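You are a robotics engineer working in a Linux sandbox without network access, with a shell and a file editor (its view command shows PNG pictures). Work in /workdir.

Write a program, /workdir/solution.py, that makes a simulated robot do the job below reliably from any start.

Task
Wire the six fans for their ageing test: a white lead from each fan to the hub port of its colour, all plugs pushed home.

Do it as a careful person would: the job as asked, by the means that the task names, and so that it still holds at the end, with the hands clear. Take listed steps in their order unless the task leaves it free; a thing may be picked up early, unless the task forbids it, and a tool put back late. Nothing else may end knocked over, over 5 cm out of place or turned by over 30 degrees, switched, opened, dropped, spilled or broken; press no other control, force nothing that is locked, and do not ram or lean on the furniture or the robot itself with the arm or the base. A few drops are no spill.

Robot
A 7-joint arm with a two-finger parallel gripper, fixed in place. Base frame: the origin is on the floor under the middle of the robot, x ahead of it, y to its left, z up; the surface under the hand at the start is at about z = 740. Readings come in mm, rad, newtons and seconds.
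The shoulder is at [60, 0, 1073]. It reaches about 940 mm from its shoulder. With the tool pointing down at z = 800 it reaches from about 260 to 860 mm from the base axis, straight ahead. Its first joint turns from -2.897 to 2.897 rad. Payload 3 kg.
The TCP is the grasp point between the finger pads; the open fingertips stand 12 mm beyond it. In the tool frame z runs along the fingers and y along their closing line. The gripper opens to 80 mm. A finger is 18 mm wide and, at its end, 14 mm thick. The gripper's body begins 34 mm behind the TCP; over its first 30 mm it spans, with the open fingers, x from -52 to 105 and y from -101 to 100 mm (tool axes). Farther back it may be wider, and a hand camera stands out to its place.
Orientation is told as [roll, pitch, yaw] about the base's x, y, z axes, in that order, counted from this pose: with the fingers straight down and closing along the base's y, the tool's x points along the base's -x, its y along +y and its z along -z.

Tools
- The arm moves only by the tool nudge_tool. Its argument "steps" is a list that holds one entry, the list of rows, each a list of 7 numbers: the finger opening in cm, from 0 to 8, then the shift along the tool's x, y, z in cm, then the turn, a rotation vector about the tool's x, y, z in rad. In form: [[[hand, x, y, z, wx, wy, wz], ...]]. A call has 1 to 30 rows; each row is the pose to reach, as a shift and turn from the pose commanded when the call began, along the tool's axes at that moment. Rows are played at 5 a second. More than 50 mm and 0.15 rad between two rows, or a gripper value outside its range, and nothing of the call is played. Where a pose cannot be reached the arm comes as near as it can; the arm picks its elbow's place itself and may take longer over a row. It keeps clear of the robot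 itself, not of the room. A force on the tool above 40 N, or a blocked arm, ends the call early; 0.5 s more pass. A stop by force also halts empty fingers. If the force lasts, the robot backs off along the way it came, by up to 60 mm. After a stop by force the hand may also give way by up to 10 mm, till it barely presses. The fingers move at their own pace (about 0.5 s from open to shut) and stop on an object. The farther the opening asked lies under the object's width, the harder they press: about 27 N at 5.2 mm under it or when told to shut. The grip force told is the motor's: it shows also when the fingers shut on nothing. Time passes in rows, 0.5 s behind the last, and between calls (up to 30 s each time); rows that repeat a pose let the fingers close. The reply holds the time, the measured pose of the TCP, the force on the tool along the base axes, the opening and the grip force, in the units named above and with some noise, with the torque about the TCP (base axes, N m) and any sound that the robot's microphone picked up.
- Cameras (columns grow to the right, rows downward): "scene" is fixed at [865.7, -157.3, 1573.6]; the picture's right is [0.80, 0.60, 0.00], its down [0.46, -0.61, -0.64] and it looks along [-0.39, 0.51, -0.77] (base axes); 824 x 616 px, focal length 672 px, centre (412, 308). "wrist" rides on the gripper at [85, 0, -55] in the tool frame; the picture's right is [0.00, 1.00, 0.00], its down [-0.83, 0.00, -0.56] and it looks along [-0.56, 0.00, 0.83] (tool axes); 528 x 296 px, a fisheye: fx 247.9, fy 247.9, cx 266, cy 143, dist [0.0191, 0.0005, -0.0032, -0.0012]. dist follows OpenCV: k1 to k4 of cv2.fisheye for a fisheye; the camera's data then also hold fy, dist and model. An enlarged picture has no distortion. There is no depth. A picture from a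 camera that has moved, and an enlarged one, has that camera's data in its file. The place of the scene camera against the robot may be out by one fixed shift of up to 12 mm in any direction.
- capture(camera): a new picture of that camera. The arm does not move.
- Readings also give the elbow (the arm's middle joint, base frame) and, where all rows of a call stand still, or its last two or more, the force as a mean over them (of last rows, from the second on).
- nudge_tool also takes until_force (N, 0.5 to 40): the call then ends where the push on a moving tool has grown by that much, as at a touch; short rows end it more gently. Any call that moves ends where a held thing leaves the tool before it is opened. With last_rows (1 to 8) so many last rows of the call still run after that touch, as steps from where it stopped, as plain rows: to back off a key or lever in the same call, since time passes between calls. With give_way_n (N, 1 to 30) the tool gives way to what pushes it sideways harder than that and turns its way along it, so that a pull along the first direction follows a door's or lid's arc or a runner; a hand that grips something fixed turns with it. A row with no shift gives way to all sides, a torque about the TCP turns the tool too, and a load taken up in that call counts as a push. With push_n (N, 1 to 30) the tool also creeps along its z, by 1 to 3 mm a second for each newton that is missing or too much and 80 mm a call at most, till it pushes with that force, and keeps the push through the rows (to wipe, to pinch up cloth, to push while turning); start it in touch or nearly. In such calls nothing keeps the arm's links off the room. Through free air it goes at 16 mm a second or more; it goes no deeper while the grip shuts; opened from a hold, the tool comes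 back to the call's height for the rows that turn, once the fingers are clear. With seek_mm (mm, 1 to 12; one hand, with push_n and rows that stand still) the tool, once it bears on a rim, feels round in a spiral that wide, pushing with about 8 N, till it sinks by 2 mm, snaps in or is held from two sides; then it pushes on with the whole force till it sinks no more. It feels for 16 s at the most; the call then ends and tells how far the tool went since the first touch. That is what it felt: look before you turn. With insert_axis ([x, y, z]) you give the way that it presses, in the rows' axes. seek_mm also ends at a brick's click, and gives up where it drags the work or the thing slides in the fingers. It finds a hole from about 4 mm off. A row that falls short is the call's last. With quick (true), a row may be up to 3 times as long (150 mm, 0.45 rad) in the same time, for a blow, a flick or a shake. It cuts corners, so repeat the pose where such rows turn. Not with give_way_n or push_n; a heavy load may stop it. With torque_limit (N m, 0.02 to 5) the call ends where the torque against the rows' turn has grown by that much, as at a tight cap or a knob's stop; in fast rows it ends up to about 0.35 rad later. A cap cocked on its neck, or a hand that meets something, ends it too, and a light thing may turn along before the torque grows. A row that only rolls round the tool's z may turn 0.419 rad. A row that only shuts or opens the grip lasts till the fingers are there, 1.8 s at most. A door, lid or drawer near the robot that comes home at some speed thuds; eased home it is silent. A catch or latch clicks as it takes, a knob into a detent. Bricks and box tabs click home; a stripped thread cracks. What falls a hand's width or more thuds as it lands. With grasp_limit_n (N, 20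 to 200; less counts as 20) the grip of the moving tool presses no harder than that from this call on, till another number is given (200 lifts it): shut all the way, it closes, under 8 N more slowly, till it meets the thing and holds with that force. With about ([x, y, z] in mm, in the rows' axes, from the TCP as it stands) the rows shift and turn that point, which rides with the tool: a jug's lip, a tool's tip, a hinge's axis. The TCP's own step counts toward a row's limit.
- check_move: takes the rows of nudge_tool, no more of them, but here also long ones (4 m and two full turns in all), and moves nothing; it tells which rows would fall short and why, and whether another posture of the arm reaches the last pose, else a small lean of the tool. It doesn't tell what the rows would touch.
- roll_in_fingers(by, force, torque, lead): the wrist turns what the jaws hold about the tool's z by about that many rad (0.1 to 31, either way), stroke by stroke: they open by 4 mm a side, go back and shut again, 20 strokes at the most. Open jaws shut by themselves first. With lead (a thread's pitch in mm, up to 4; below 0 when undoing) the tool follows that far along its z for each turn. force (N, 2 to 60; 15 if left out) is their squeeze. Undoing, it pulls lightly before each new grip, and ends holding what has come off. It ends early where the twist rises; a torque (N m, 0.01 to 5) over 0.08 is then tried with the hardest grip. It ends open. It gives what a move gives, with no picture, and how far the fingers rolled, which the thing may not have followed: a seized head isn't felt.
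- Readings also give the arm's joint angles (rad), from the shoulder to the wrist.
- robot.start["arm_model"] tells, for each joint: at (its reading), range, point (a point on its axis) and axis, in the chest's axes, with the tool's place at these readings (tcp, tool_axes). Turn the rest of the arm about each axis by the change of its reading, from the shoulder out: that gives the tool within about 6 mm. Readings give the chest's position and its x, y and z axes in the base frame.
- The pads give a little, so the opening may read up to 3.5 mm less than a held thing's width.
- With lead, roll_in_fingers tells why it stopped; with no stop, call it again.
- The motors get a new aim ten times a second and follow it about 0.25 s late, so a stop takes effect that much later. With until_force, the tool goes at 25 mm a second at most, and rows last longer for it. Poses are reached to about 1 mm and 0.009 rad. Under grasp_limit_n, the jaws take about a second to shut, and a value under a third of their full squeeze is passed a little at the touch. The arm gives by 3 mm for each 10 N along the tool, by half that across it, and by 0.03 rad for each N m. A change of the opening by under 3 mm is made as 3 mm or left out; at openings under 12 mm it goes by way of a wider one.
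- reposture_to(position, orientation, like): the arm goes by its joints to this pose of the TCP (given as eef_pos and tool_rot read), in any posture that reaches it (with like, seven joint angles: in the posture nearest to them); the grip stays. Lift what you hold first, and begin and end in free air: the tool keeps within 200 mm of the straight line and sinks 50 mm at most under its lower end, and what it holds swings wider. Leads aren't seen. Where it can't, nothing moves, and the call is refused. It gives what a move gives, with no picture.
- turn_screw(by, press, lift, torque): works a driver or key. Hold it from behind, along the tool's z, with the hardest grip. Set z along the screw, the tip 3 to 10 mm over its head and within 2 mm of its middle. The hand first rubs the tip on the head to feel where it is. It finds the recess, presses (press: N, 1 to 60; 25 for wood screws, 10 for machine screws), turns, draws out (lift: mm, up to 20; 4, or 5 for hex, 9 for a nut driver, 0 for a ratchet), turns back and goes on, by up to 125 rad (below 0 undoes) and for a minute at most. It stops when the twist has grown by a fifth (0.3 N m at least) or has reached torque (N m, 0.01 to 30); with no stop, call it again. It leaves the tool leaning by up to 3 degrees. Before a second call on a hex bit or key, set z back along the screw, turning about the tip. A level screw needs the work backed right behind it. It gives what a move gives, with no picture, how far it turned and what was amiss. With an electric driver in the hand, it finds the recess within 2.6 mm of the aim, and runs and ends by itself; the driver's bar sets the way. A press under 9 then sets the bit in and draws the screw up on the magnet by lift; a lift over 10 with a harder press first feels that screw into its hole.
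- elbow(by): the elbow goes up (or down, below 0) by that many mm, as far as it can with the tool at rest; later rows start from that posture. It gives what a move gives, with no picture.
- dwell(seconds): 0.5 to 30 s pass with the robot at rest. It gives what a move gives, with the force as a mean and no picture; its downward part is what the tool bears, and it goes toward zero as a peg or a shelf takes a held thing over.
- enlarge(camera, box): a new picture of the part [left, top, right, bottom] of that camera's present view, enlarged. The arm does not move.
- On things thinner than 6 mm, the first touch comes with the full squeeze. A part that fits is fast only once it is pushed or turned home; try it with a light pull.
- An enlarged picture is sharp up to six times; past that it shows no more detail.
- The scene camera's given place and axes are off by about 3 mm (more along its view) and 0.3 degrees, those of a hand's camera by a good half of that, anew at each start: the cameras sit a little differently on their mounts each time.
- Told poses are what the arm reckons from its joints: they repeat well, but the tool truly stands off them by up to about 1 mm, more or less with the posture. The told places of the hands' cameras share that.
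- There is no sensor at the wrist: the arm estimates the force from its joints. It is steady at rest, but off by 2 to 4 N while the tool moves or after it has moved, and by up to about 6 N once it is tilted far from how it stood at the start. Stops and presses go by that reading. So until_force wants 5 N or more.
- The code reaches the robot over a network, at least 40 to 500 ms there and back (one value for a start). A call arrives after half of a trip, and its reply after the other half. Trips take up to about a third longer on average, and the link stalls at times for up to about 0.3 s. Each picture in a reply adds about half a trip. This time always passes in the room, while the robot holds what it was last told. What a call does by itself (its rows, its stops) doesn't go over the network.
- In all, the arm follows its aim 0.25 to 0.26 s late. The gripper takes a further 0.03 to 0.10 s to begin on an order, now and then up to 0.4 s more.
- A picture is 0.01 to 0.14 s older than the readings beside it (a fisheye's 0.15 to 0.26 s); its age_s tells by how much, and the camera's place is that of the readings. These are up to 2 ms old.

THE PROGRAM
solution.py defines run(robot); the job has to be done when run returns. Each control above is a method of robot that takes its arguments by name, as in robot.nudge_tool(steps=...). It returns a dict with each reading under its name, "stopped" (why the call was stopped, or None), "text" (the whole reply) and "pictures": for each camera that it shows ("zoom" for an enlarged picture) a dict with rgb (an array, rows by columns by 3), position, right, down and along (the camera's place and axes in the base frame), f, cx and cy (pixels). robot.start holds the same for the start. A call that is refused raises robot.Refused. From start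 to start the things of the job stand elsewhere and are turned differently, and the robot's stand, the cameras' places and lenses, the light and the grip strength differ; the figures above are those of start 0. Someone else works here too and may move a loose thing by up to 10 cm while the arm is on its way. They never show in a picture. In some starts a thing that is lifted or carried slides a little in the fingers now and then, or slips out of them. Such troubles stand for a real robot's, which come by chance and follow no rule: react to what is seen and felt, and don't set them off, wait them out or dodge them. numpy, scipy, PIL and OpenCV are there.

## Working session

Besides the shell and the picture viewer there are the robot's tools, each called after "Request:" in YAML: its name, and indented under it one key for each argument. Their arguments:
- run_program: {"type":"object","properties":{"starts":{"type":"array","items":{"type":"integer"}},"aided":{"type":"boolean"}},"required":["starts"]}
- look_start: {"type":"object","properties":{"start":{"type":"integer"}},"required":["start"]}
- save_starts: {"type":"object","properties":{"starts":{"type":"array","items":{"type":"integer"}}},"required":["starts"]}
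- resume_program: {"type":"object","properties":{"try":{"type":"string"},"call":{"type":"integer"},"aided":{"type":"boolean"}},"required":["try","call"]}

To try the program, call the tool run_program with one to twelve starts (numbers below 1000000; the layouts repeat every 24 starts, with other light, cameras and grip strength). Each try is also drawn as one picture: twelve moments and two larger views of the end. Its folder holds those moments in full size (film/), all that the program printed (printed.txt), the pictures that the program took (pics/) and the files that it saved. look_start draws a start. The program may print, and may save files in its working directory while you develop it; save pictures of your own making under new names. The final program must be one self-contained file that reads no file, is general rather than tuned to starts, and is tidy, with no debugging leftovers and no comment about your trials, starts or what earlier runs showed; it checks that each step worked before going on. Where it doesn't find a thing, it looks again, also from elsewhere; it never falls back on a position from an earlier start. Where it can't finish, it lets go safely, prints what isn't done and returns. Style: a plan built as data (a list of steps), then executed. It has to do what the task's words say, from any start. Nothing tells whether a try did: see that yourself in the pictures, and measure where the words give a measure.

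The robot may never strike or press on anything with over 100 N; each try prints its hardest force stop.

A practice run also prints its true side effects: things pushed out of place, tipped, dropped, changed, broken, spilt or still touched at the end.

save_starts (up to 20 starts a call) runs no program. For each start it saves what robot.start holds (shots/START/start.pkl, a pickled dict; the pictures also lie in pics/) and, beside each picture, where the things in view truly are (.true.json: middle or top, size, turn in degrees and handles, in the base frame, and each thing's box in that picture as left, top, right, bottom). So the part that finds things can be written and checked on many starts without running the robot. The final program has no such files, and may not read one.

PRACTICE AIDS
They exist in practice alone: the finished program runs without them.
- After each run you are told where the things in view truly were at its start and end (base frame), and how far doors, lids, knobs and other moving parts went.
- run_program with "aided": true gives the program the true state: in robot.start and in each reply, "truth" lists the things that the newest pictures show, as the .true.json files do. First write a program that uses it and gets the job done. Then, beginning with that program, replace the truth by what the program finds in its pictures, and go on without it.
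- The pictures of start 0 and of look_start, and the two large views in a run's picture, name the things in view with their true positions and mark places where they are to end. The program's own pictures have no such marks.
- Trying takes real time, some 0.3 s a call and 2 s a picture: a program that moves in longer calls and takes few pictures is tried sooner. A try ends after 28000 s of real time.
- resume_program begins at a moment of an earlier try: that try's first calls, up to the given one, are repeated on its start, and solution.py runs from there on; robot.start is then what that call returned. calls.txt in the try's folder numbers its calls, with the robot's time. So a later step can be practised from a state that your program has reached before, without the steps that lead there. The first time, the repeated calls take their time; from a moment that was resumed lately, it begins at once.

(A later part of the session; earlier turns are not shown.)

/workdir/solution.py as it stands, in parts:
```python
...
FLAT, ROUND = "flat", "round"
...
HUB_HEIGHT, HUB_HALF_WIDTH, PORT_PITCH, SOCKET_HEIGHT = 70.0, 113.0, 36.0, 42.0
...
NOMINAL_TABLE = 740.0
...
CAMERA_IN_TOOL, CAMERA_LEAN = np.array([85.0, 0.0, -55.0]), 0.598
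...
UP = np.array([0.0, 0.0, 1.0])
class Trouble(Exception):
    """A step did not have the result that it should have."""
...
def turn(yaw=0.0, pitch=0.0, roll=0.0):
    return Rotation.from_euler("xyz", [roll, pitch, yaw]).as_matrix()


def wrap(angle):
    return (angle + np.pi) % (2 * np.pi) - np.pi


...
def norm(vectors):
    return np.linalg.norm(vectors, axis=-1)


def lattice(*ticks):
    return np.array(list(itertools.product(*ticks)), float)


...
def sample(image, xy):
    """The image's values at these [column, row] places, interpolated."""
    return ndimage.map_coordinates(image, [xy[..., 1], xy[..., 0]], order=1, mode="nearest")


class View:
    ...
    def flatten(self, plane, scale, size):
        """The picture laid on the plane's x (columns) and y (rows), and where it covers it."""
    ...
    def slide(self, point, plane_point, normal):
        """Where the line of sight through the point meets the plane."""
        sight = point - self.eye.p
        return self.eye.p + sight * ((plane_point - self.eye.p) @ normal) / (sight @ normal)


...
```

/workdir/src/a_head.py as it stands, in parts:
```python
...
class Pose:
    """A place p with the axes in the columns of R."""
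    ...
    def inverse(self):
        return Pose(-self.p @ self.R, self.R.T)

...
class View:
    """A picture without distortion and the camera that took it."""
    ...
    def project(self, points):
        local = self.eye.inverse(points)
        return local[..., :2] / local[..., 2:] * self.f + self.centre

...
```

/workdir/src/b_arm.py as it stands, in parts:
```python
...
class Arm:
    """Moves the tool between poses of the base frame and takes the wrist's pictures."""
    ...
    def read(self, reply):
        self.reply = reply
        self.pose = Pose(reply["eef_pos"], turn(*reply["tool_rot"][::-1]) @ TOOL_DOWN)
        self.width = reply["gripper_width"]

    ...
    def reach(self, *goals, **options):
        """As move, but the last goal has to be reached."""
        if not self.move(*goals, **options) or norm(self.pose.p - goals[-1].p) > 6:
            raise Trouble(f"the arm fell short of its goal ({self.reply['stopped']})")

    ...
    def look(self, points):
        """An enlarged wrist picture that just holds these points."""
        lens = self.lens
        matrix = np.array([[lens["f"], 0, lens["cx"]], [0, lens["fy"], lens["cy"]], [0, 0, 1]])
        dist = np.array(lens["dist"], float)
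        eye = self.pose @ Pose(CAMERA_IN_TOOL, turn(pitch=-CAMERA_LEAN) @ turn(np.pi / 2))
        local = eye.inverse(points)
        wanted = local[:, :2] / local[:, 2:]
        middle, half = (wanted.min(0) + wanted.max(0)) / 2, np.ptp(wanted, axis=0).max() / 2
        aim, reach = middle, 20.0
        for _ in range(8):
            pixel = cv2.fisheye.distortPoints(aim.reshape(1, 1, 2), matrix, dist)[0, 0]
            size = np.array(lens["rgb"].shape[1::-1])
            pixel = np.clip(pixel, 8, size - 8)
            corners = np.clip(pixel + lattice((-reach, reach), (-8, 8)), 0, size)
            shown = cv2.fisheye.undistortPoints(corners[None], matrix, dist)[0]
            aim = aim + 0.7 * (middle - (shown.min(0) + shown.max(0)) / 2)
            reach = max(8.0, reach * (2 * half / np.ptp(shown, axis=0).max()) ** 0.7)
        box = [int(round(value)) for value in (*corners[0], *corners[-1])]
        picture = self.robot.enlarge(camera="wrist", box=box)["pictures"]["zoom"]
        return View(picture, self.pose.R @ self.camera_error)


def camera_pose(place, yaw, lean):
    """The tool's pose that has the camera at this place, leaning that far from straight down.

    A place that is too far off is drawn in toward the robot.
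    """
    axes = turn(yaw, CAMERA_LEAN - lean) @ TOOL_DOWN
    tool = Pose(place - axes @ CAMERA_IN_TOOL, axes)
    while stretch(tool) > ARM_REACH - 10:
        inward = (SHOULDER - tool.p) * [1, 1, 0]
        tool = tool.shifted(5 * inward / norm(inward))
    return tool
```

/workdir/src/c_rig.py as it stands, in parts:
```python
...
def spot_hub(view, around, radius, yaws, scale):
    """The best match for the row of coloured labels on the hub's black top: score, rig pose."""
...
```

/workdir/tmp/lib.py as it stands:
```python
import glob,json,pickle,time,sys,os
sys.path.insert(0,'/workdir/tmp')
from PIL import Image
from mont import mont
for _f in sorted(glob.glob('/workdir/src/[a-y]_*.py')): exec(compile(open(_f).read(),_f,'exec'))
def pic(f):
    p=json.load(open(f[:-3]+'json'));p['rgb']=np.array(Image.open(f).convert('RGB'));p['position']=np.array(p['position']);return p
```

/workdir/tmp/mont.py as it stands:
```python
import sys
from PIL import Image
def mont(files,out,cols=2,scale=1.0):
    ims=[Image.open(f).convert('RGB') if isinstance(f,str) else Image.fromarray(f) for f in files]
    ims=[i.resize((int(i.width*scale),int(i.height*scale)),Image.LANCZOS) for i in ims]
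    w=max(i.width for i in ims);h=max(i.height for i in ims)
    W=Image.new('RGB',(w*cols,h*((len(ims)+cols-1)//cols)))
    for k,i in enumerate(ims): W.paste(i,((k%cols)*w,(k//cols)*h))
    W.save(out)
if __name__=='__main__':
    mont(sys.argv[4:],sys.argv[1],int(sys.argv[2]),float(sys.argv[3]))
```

View /workdir/tmp/a.png

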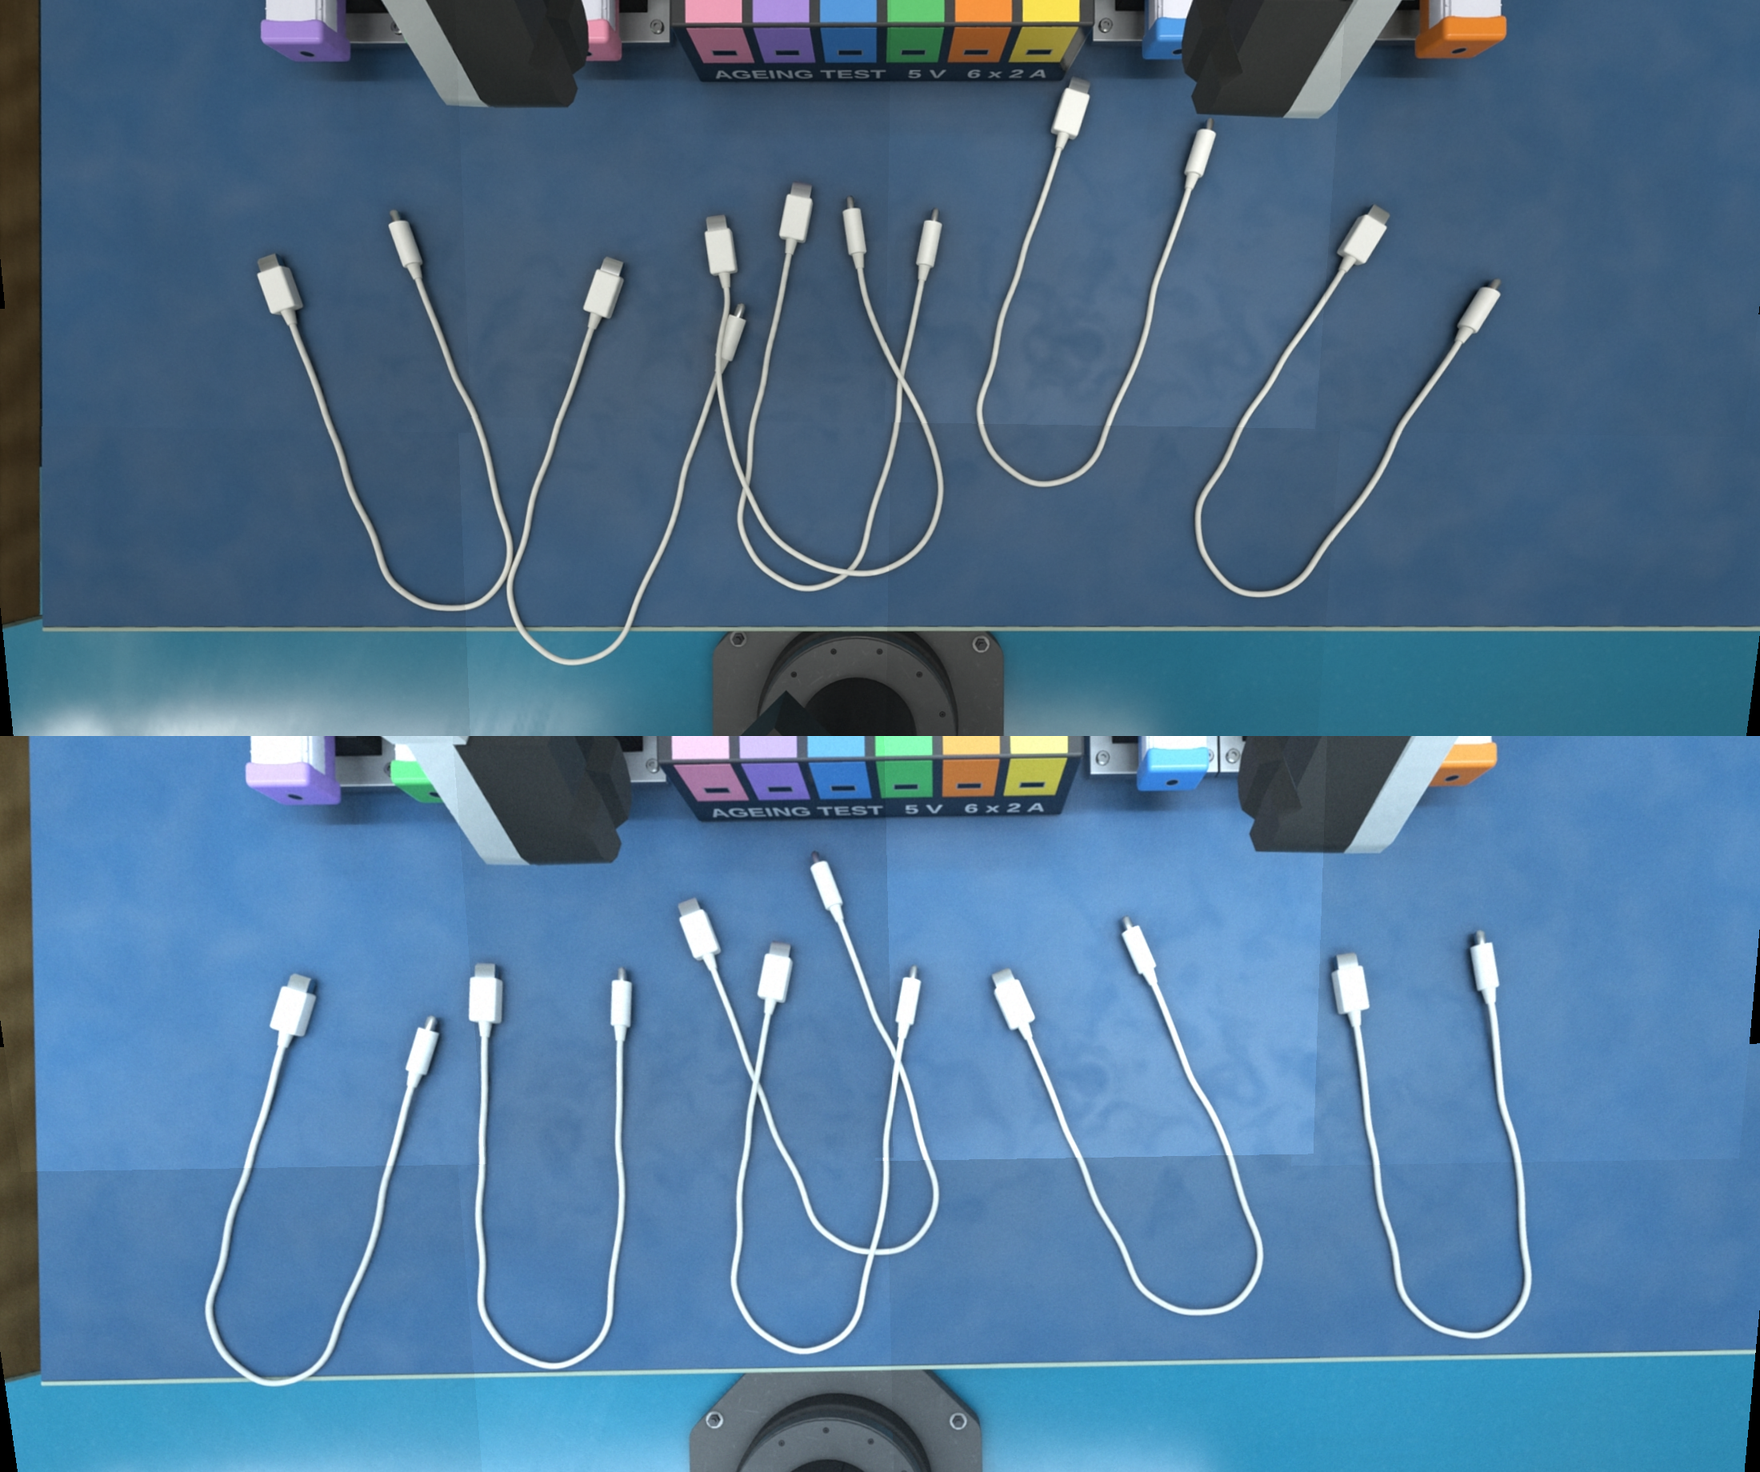

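View /workdir/tmp/b.png

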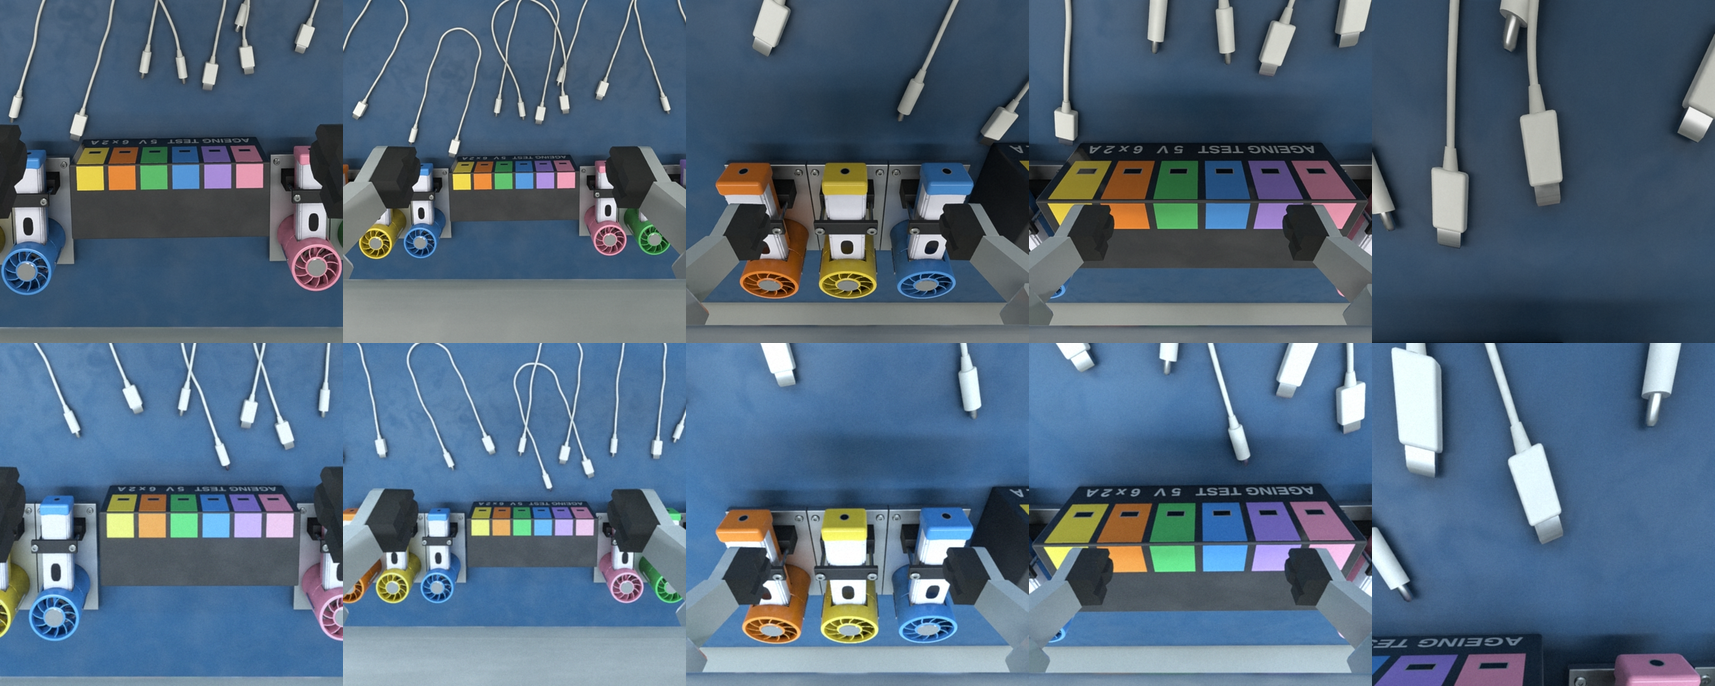

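```bash
cd /workdir; python3 - <<'EOF'
exec(open('/workdir/tmp/lib.py').read())
ims=[]
for s in (8,18):
    d=pickle.load(open(f'runs/007_start{s}/data.pkl','rb'));p=d['pads'][0];V=View(p);T=Pose(p['p'],p['R'])
    k=3;im=cv2.resize(V.rgb,None,fx=k,fy=k,interpolation=cv2.INTER_CUBIC)
    print(T.inverse(V.eye.p),p['w'])
    for sg in (-1,1):
        y=sg*(p['w']/2+9.8)
        for q in V.project(T([[8.8,y,12],[8.8,y,-6],[-8.8,y,-6],[8.8,sg*p['w']/2,12],[8.8,y+sg*4.6,12]])):
            cv2.circle(im,tuple(int((c+.5)*k) for c in q),3,(255,0,0),-1)
    ims.append(im[600:1020])
mont(ims,'tmp/a.png',1,1)
EOF
```

```text
[ 85.00678349  -0.19979956 -55.48573546] 80.0
[ 84.42659957  -0.18874213 -55.62916197] 79.9
```

View /workdir/tmp/a.png

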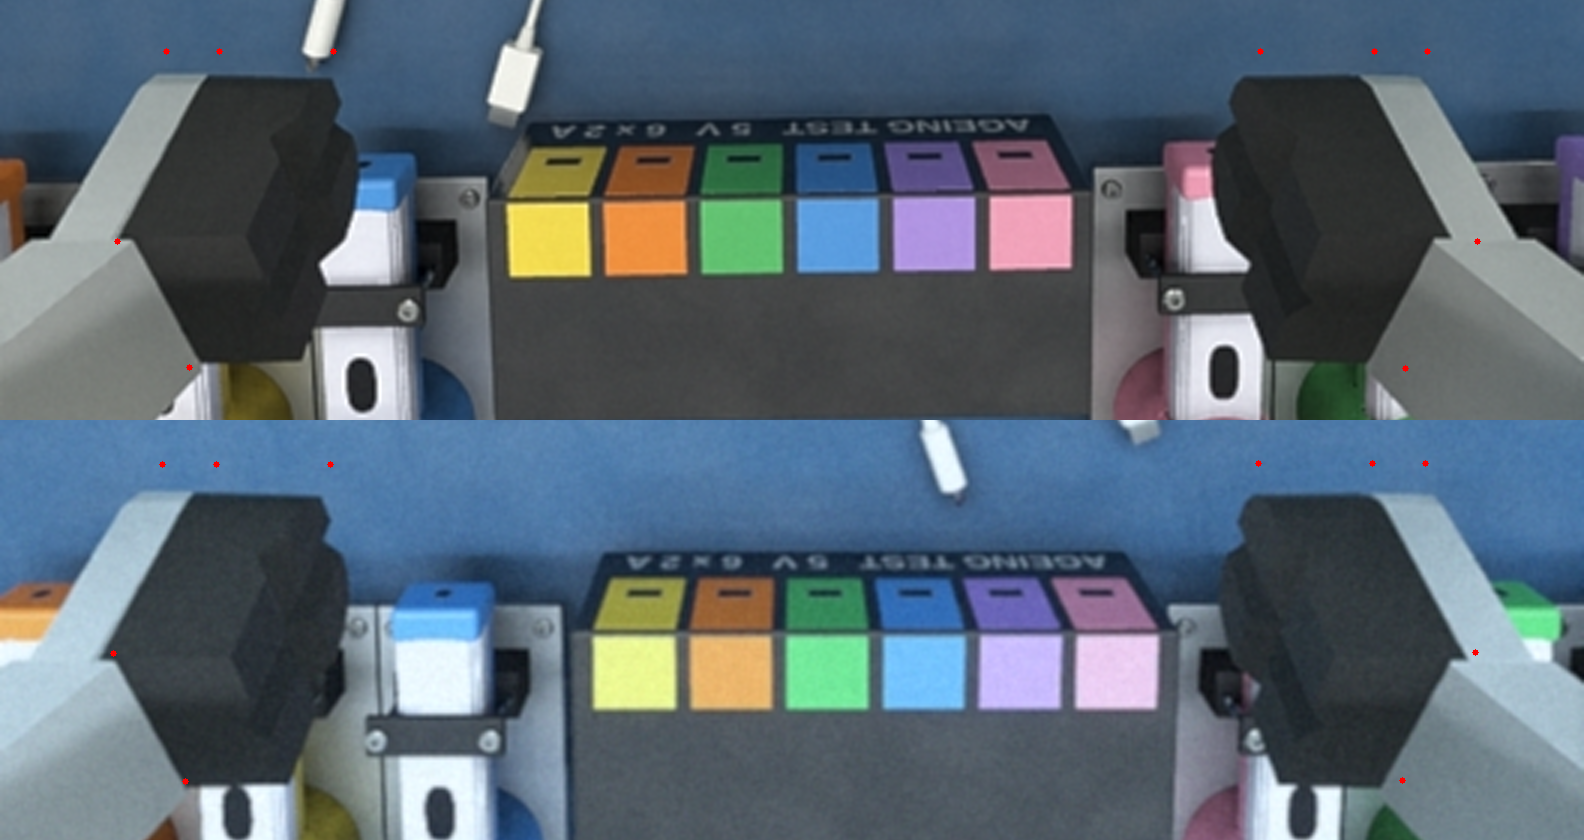

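```bash
cd /workdir; python3 - <<'EOF'
s=open('src/b_arm.py').read()
s=s.replace('''        return View(picture, self.pose.R @ self.camera_error)
''','''        return View(picture, self.pose.R @ self.camera_error)

    def calibrate(self):
        """Find how the camera sits on its mount, from the seams between pads and fingers."""
        view = self.look(self.pose(lattice((-10, 10), (-56, 56), (-8, 14))))
        seam = self.width / 2 + 9.8
        points = np.vstack([lattice((8.8,), (-seam, seam), np.linspace(-4, 8, 10)),
                            lattice(np.linspace(-7, 7, 10), (0.7 - seam, seam - 0.7), (-6,))])
        outward = np.sign(points) * [0, 0.25, 0]
        light = np.sqrt(view.rgb.mean(2, dtype=np.float32))
        error = np.zeros(3)
        for step, blur in ((0.8, 2.0), (0.15, 0.8)):
            image = cv2.GaussianBlur(light, (0, 0), blur)
            errors = error + step * lattice(*[range(-8, 9)] * 3)
            white, black = (sample(image, view.project(self.pose(points + side - errors[:, None])))
                            for side in (outward, -outward))
            error = errors[(white - black).sum(1).argmax()]
        self.camera_error = self.camera_error + error
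''')
open('src/b_arm.py','w').write(s)
EOF
cat >> src/c_rig.py <<'EOF'

def spot_holes(view, middle, half_width, scale):
    """The sockets seen round this pose on the rig's front: (match, kind, place, colour) each."""
    half_height = 18
    plane = middle @ Pose([0, -half_width, -half_height], np.roll(np.eye(3), 1, 0))
    rgb, _ = view.flatten(plane, scale, (int(2 * half_width / scale), int(2 * half_height / scale)))
    vivid = 2.0 * rgb.max(2).astype(np.float32) - rgb.min(2)
    y, z = np.meshgrid(*(scale * np.arange(-round(half / scale), round(half / scale) + 1) for half in (11, 7)))
    outside = {FLAT: np.maximum(abs(y) - 7.0, abs(z) - 3.2), ROUND: np.hypot(y, z) - 3.7}
    holes = []
    for kind, distance in outside.items():
        template = np.clip(distance / 0.8 + 0.5, 0, 1).astype(np.float32)
        match = cv2.matchTemplate(vivid, template, cv2.TM_CCOEFF_NORMED)
        peaks = (match == ndimage.maximum_filter(match, int(15 / scale))) & (match > 0.65)
        for row, column in np.argwhere(peaks):
            surround = rgb[row:row + len(y), column:column + len(y[0])][distance > 1].astype(float)
            colour = np.median(surround, 0)
            even = np.percentile(norm(surround - colour), 85) < 0.25 * norm(colour)
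            if even and np.ptp(colour) > 0.12 * colour.max() + 5:
                place = plane([column * scale + y.max(), row * scale + z.max(), 0])
                holes.append((match[row, column], kind, place, colour))
    return [hole for hole in holes
            if not any(other[0] > hole[0] and norm(other[2] - hole[2]) < 20 for other in holes)]


def hue(colour):
    red, green, blue = colour
    return np.arctan2(np.sqrt(3) * (green - blue), 2 * red - green - blue)


def colour_name(colour):
    names = {"red": 0, "orange": 28, "yellow": 55, "green": 130, "blue": 210, "purple": 265, "pink": 330}
    return min(names, key=lambda name: abs(wrap(hue(colour) - np.radians(names[name]))))


Socket = namedtuple("Socket", "kind colour pose")
Rig = namedtuple("Rig", "pose circuits")


def measure_rig(arm, guess):
    """Look closely at the hub and both rows of fans; a circuit is {FLAT: port, ROUND: fan}."""
    def look_at_row(rig, side, kind, count):
        for back, aside, height in ((120, 0, 175), (135, 25, 200), (110, -25, 165)):
            arm.reach(camera_pose(rig([-back, 0.9 * side + aside, height]), rig.yaw, CAMERA_LEAN))
            middle = rig @ Pose([0, side, SOCKET_HEIGHT])
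            view = arm.look(middle([[0, -130, 0], [0, 130, 0]]))
            holes = [hole for hole in spot_holes(view, middle, 135, 0.2) if hole[1] == kind]
            if len(holes) == count:
                holes.sort(key=lambda hole: hole[2] @ rig.R[:, 1])
                return view, np.array([hole[2] for hole in holes]), [hole[3] for hole in holes]
        raise Trouble(f"cannot make out the {kind} sockets")

    view, ports, port_colours = look_at_row(guess, 0, FLAT, 6)
    step = np.polyfit(np.arange(6), ports, 1)[0]
    ports = view.eye.p + (ports - view.eye.p) * PORT_PITCH / norm(step)
    rig = Pose(ports.mean(0) - SOCKET_HEIGHT * UP, turn(np.arctan2(-step[0], step[1])))
    fans, fan_colours = [], []
    for side in (-250, 250):
        view, places, colours = look_at_row(rig, side, ROUND, 3)
        fans += [view.slide(place, ports.mean(0), UP) for place in places]
        fan_colours += colours
    apart = np.array([[abs(wrap(hue(fan) - hue(port))) for port in port_colours] for fan in fan_colours])
    pairs = linear_sum_assignment(apart ** 2)
    if apart[pairs].max() > 0.5:
        raise Trouble("the fans' colours do not match the hub's")
    circuits = []
    for fan, port in zip(*pairs):
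        name = colour_name(fan_colours[fan])
        circuits.append({FLAT: Socket(FLAT, name, Pose(ports[port], rig.R)),
                         ROUND: Socket(ROUND, name, Pose(fans[fan], rig.R))})
    return Rig(rig, circuits)


def overviews(arm):
    """Pictures in which to search for the hub: the scene's, then the wrist's all round."""
    yield View(arm.robot.start["pictures"]["scene"])
    bearing = np.arctan2(arm.pose.p[1], arm.pose.p[0])
    for yaw in np.clip(bearing + np.array([0.0, 0.7, -0.7, -1.4, 1.4]), -1.6, 1.6):
        ahead = Pose(NOMINAL_TABLE * UP, turn(yaw))
        arm.reach(camera_pose(ahead([450, 0, 480]), yaw, 0.5))
        yield arm.look(ahead(lattice((450, 900), (-380, 380), (HUB_HEIGHT,))))
        yield View(arm.robot.capture(camera="scene")["pictures"]["scene"])


def find_rig(arm):
    for view in overviews(arm):
        yaws = np.radians(np.arange(-120, 121, 4))
        score, guess = spot_hub(view, np.array([400, 0, NOMINAL_TABLE]), 950, yaws, 4.0)
        if score < 0.1:
            continue
        try:
            arm.reach(camera_pose(guess([-220, 0, 450]), guess.yaw, 0.35))
            arm.calibrate()
            view = arm.look(guess(lattice((-70, 110), (-190, 190), (HUB_HEIGHT,))))
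            score, guess = spot_hub(view, guess.p, 200, guess.yaw + np.radians(np.arange(-8, 9)), 2.0)
            if score > 0.1:
                return measure_rig(arm, guess)
        except Trouble as trouble:
            print(f"Looking for the hub again: {trouble}.")
    raise Trouble("the hub and the fans were not found")

EOF
cat src/[a-c]_*.py > solution.py; cat >> solution.py <<'EOF'
import pickle
def run(robot):
    arm=Arm(robot);data={'truth':robot.start.get('truth')}
    name='rig';plain=arm.look
    def look(pts):
        v=plain(pts);data.setdefault(name,[]).append(dict(rgb=v.rgb,position=v.eye.p,right=v.eye.R[:,0],down=v.eye.R[:,1],along=v.eye.R[:,2],f=v.f,cx=v.centre[0],cy=v.centre[1],p=arm.pose.p,R=arm.pose.R,w=arm.width));return v
    arm.look=look
    R=find_rig(arm);rig=R.pose
    data['pose']=(rig.p,rig.R);data['e']=arm.camera_error;data['circ']=[{k:(s.colour,s.pose.p) for k,s in c.items()} for c in R.circuits]
    arm.reach(camera_pose(rig([-220,0,500]),rig.yaw,0.3));name='survey'
    for x in (-310,-80):
        for y in (-420,-140,140,420):
            look(rig(lattice((x-120,x+120),(y-145,y+145),(0,))))
    T=[t for t in data['truth'] if 'plug' in t['name']];name='close'
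    for t in T[2:8]:
        c=np.array(t['centre'])
        arm.reach(camera_pose(c+165*UP,rig.yaw,CAMERA_LEAN-.1))
        look(c+lattice((-50,50),(-50,50),(0,))@rig.R.T)
    pickle.dump(data,open('data.pkl','wb'))
EOF
```

```text
(no output)
```

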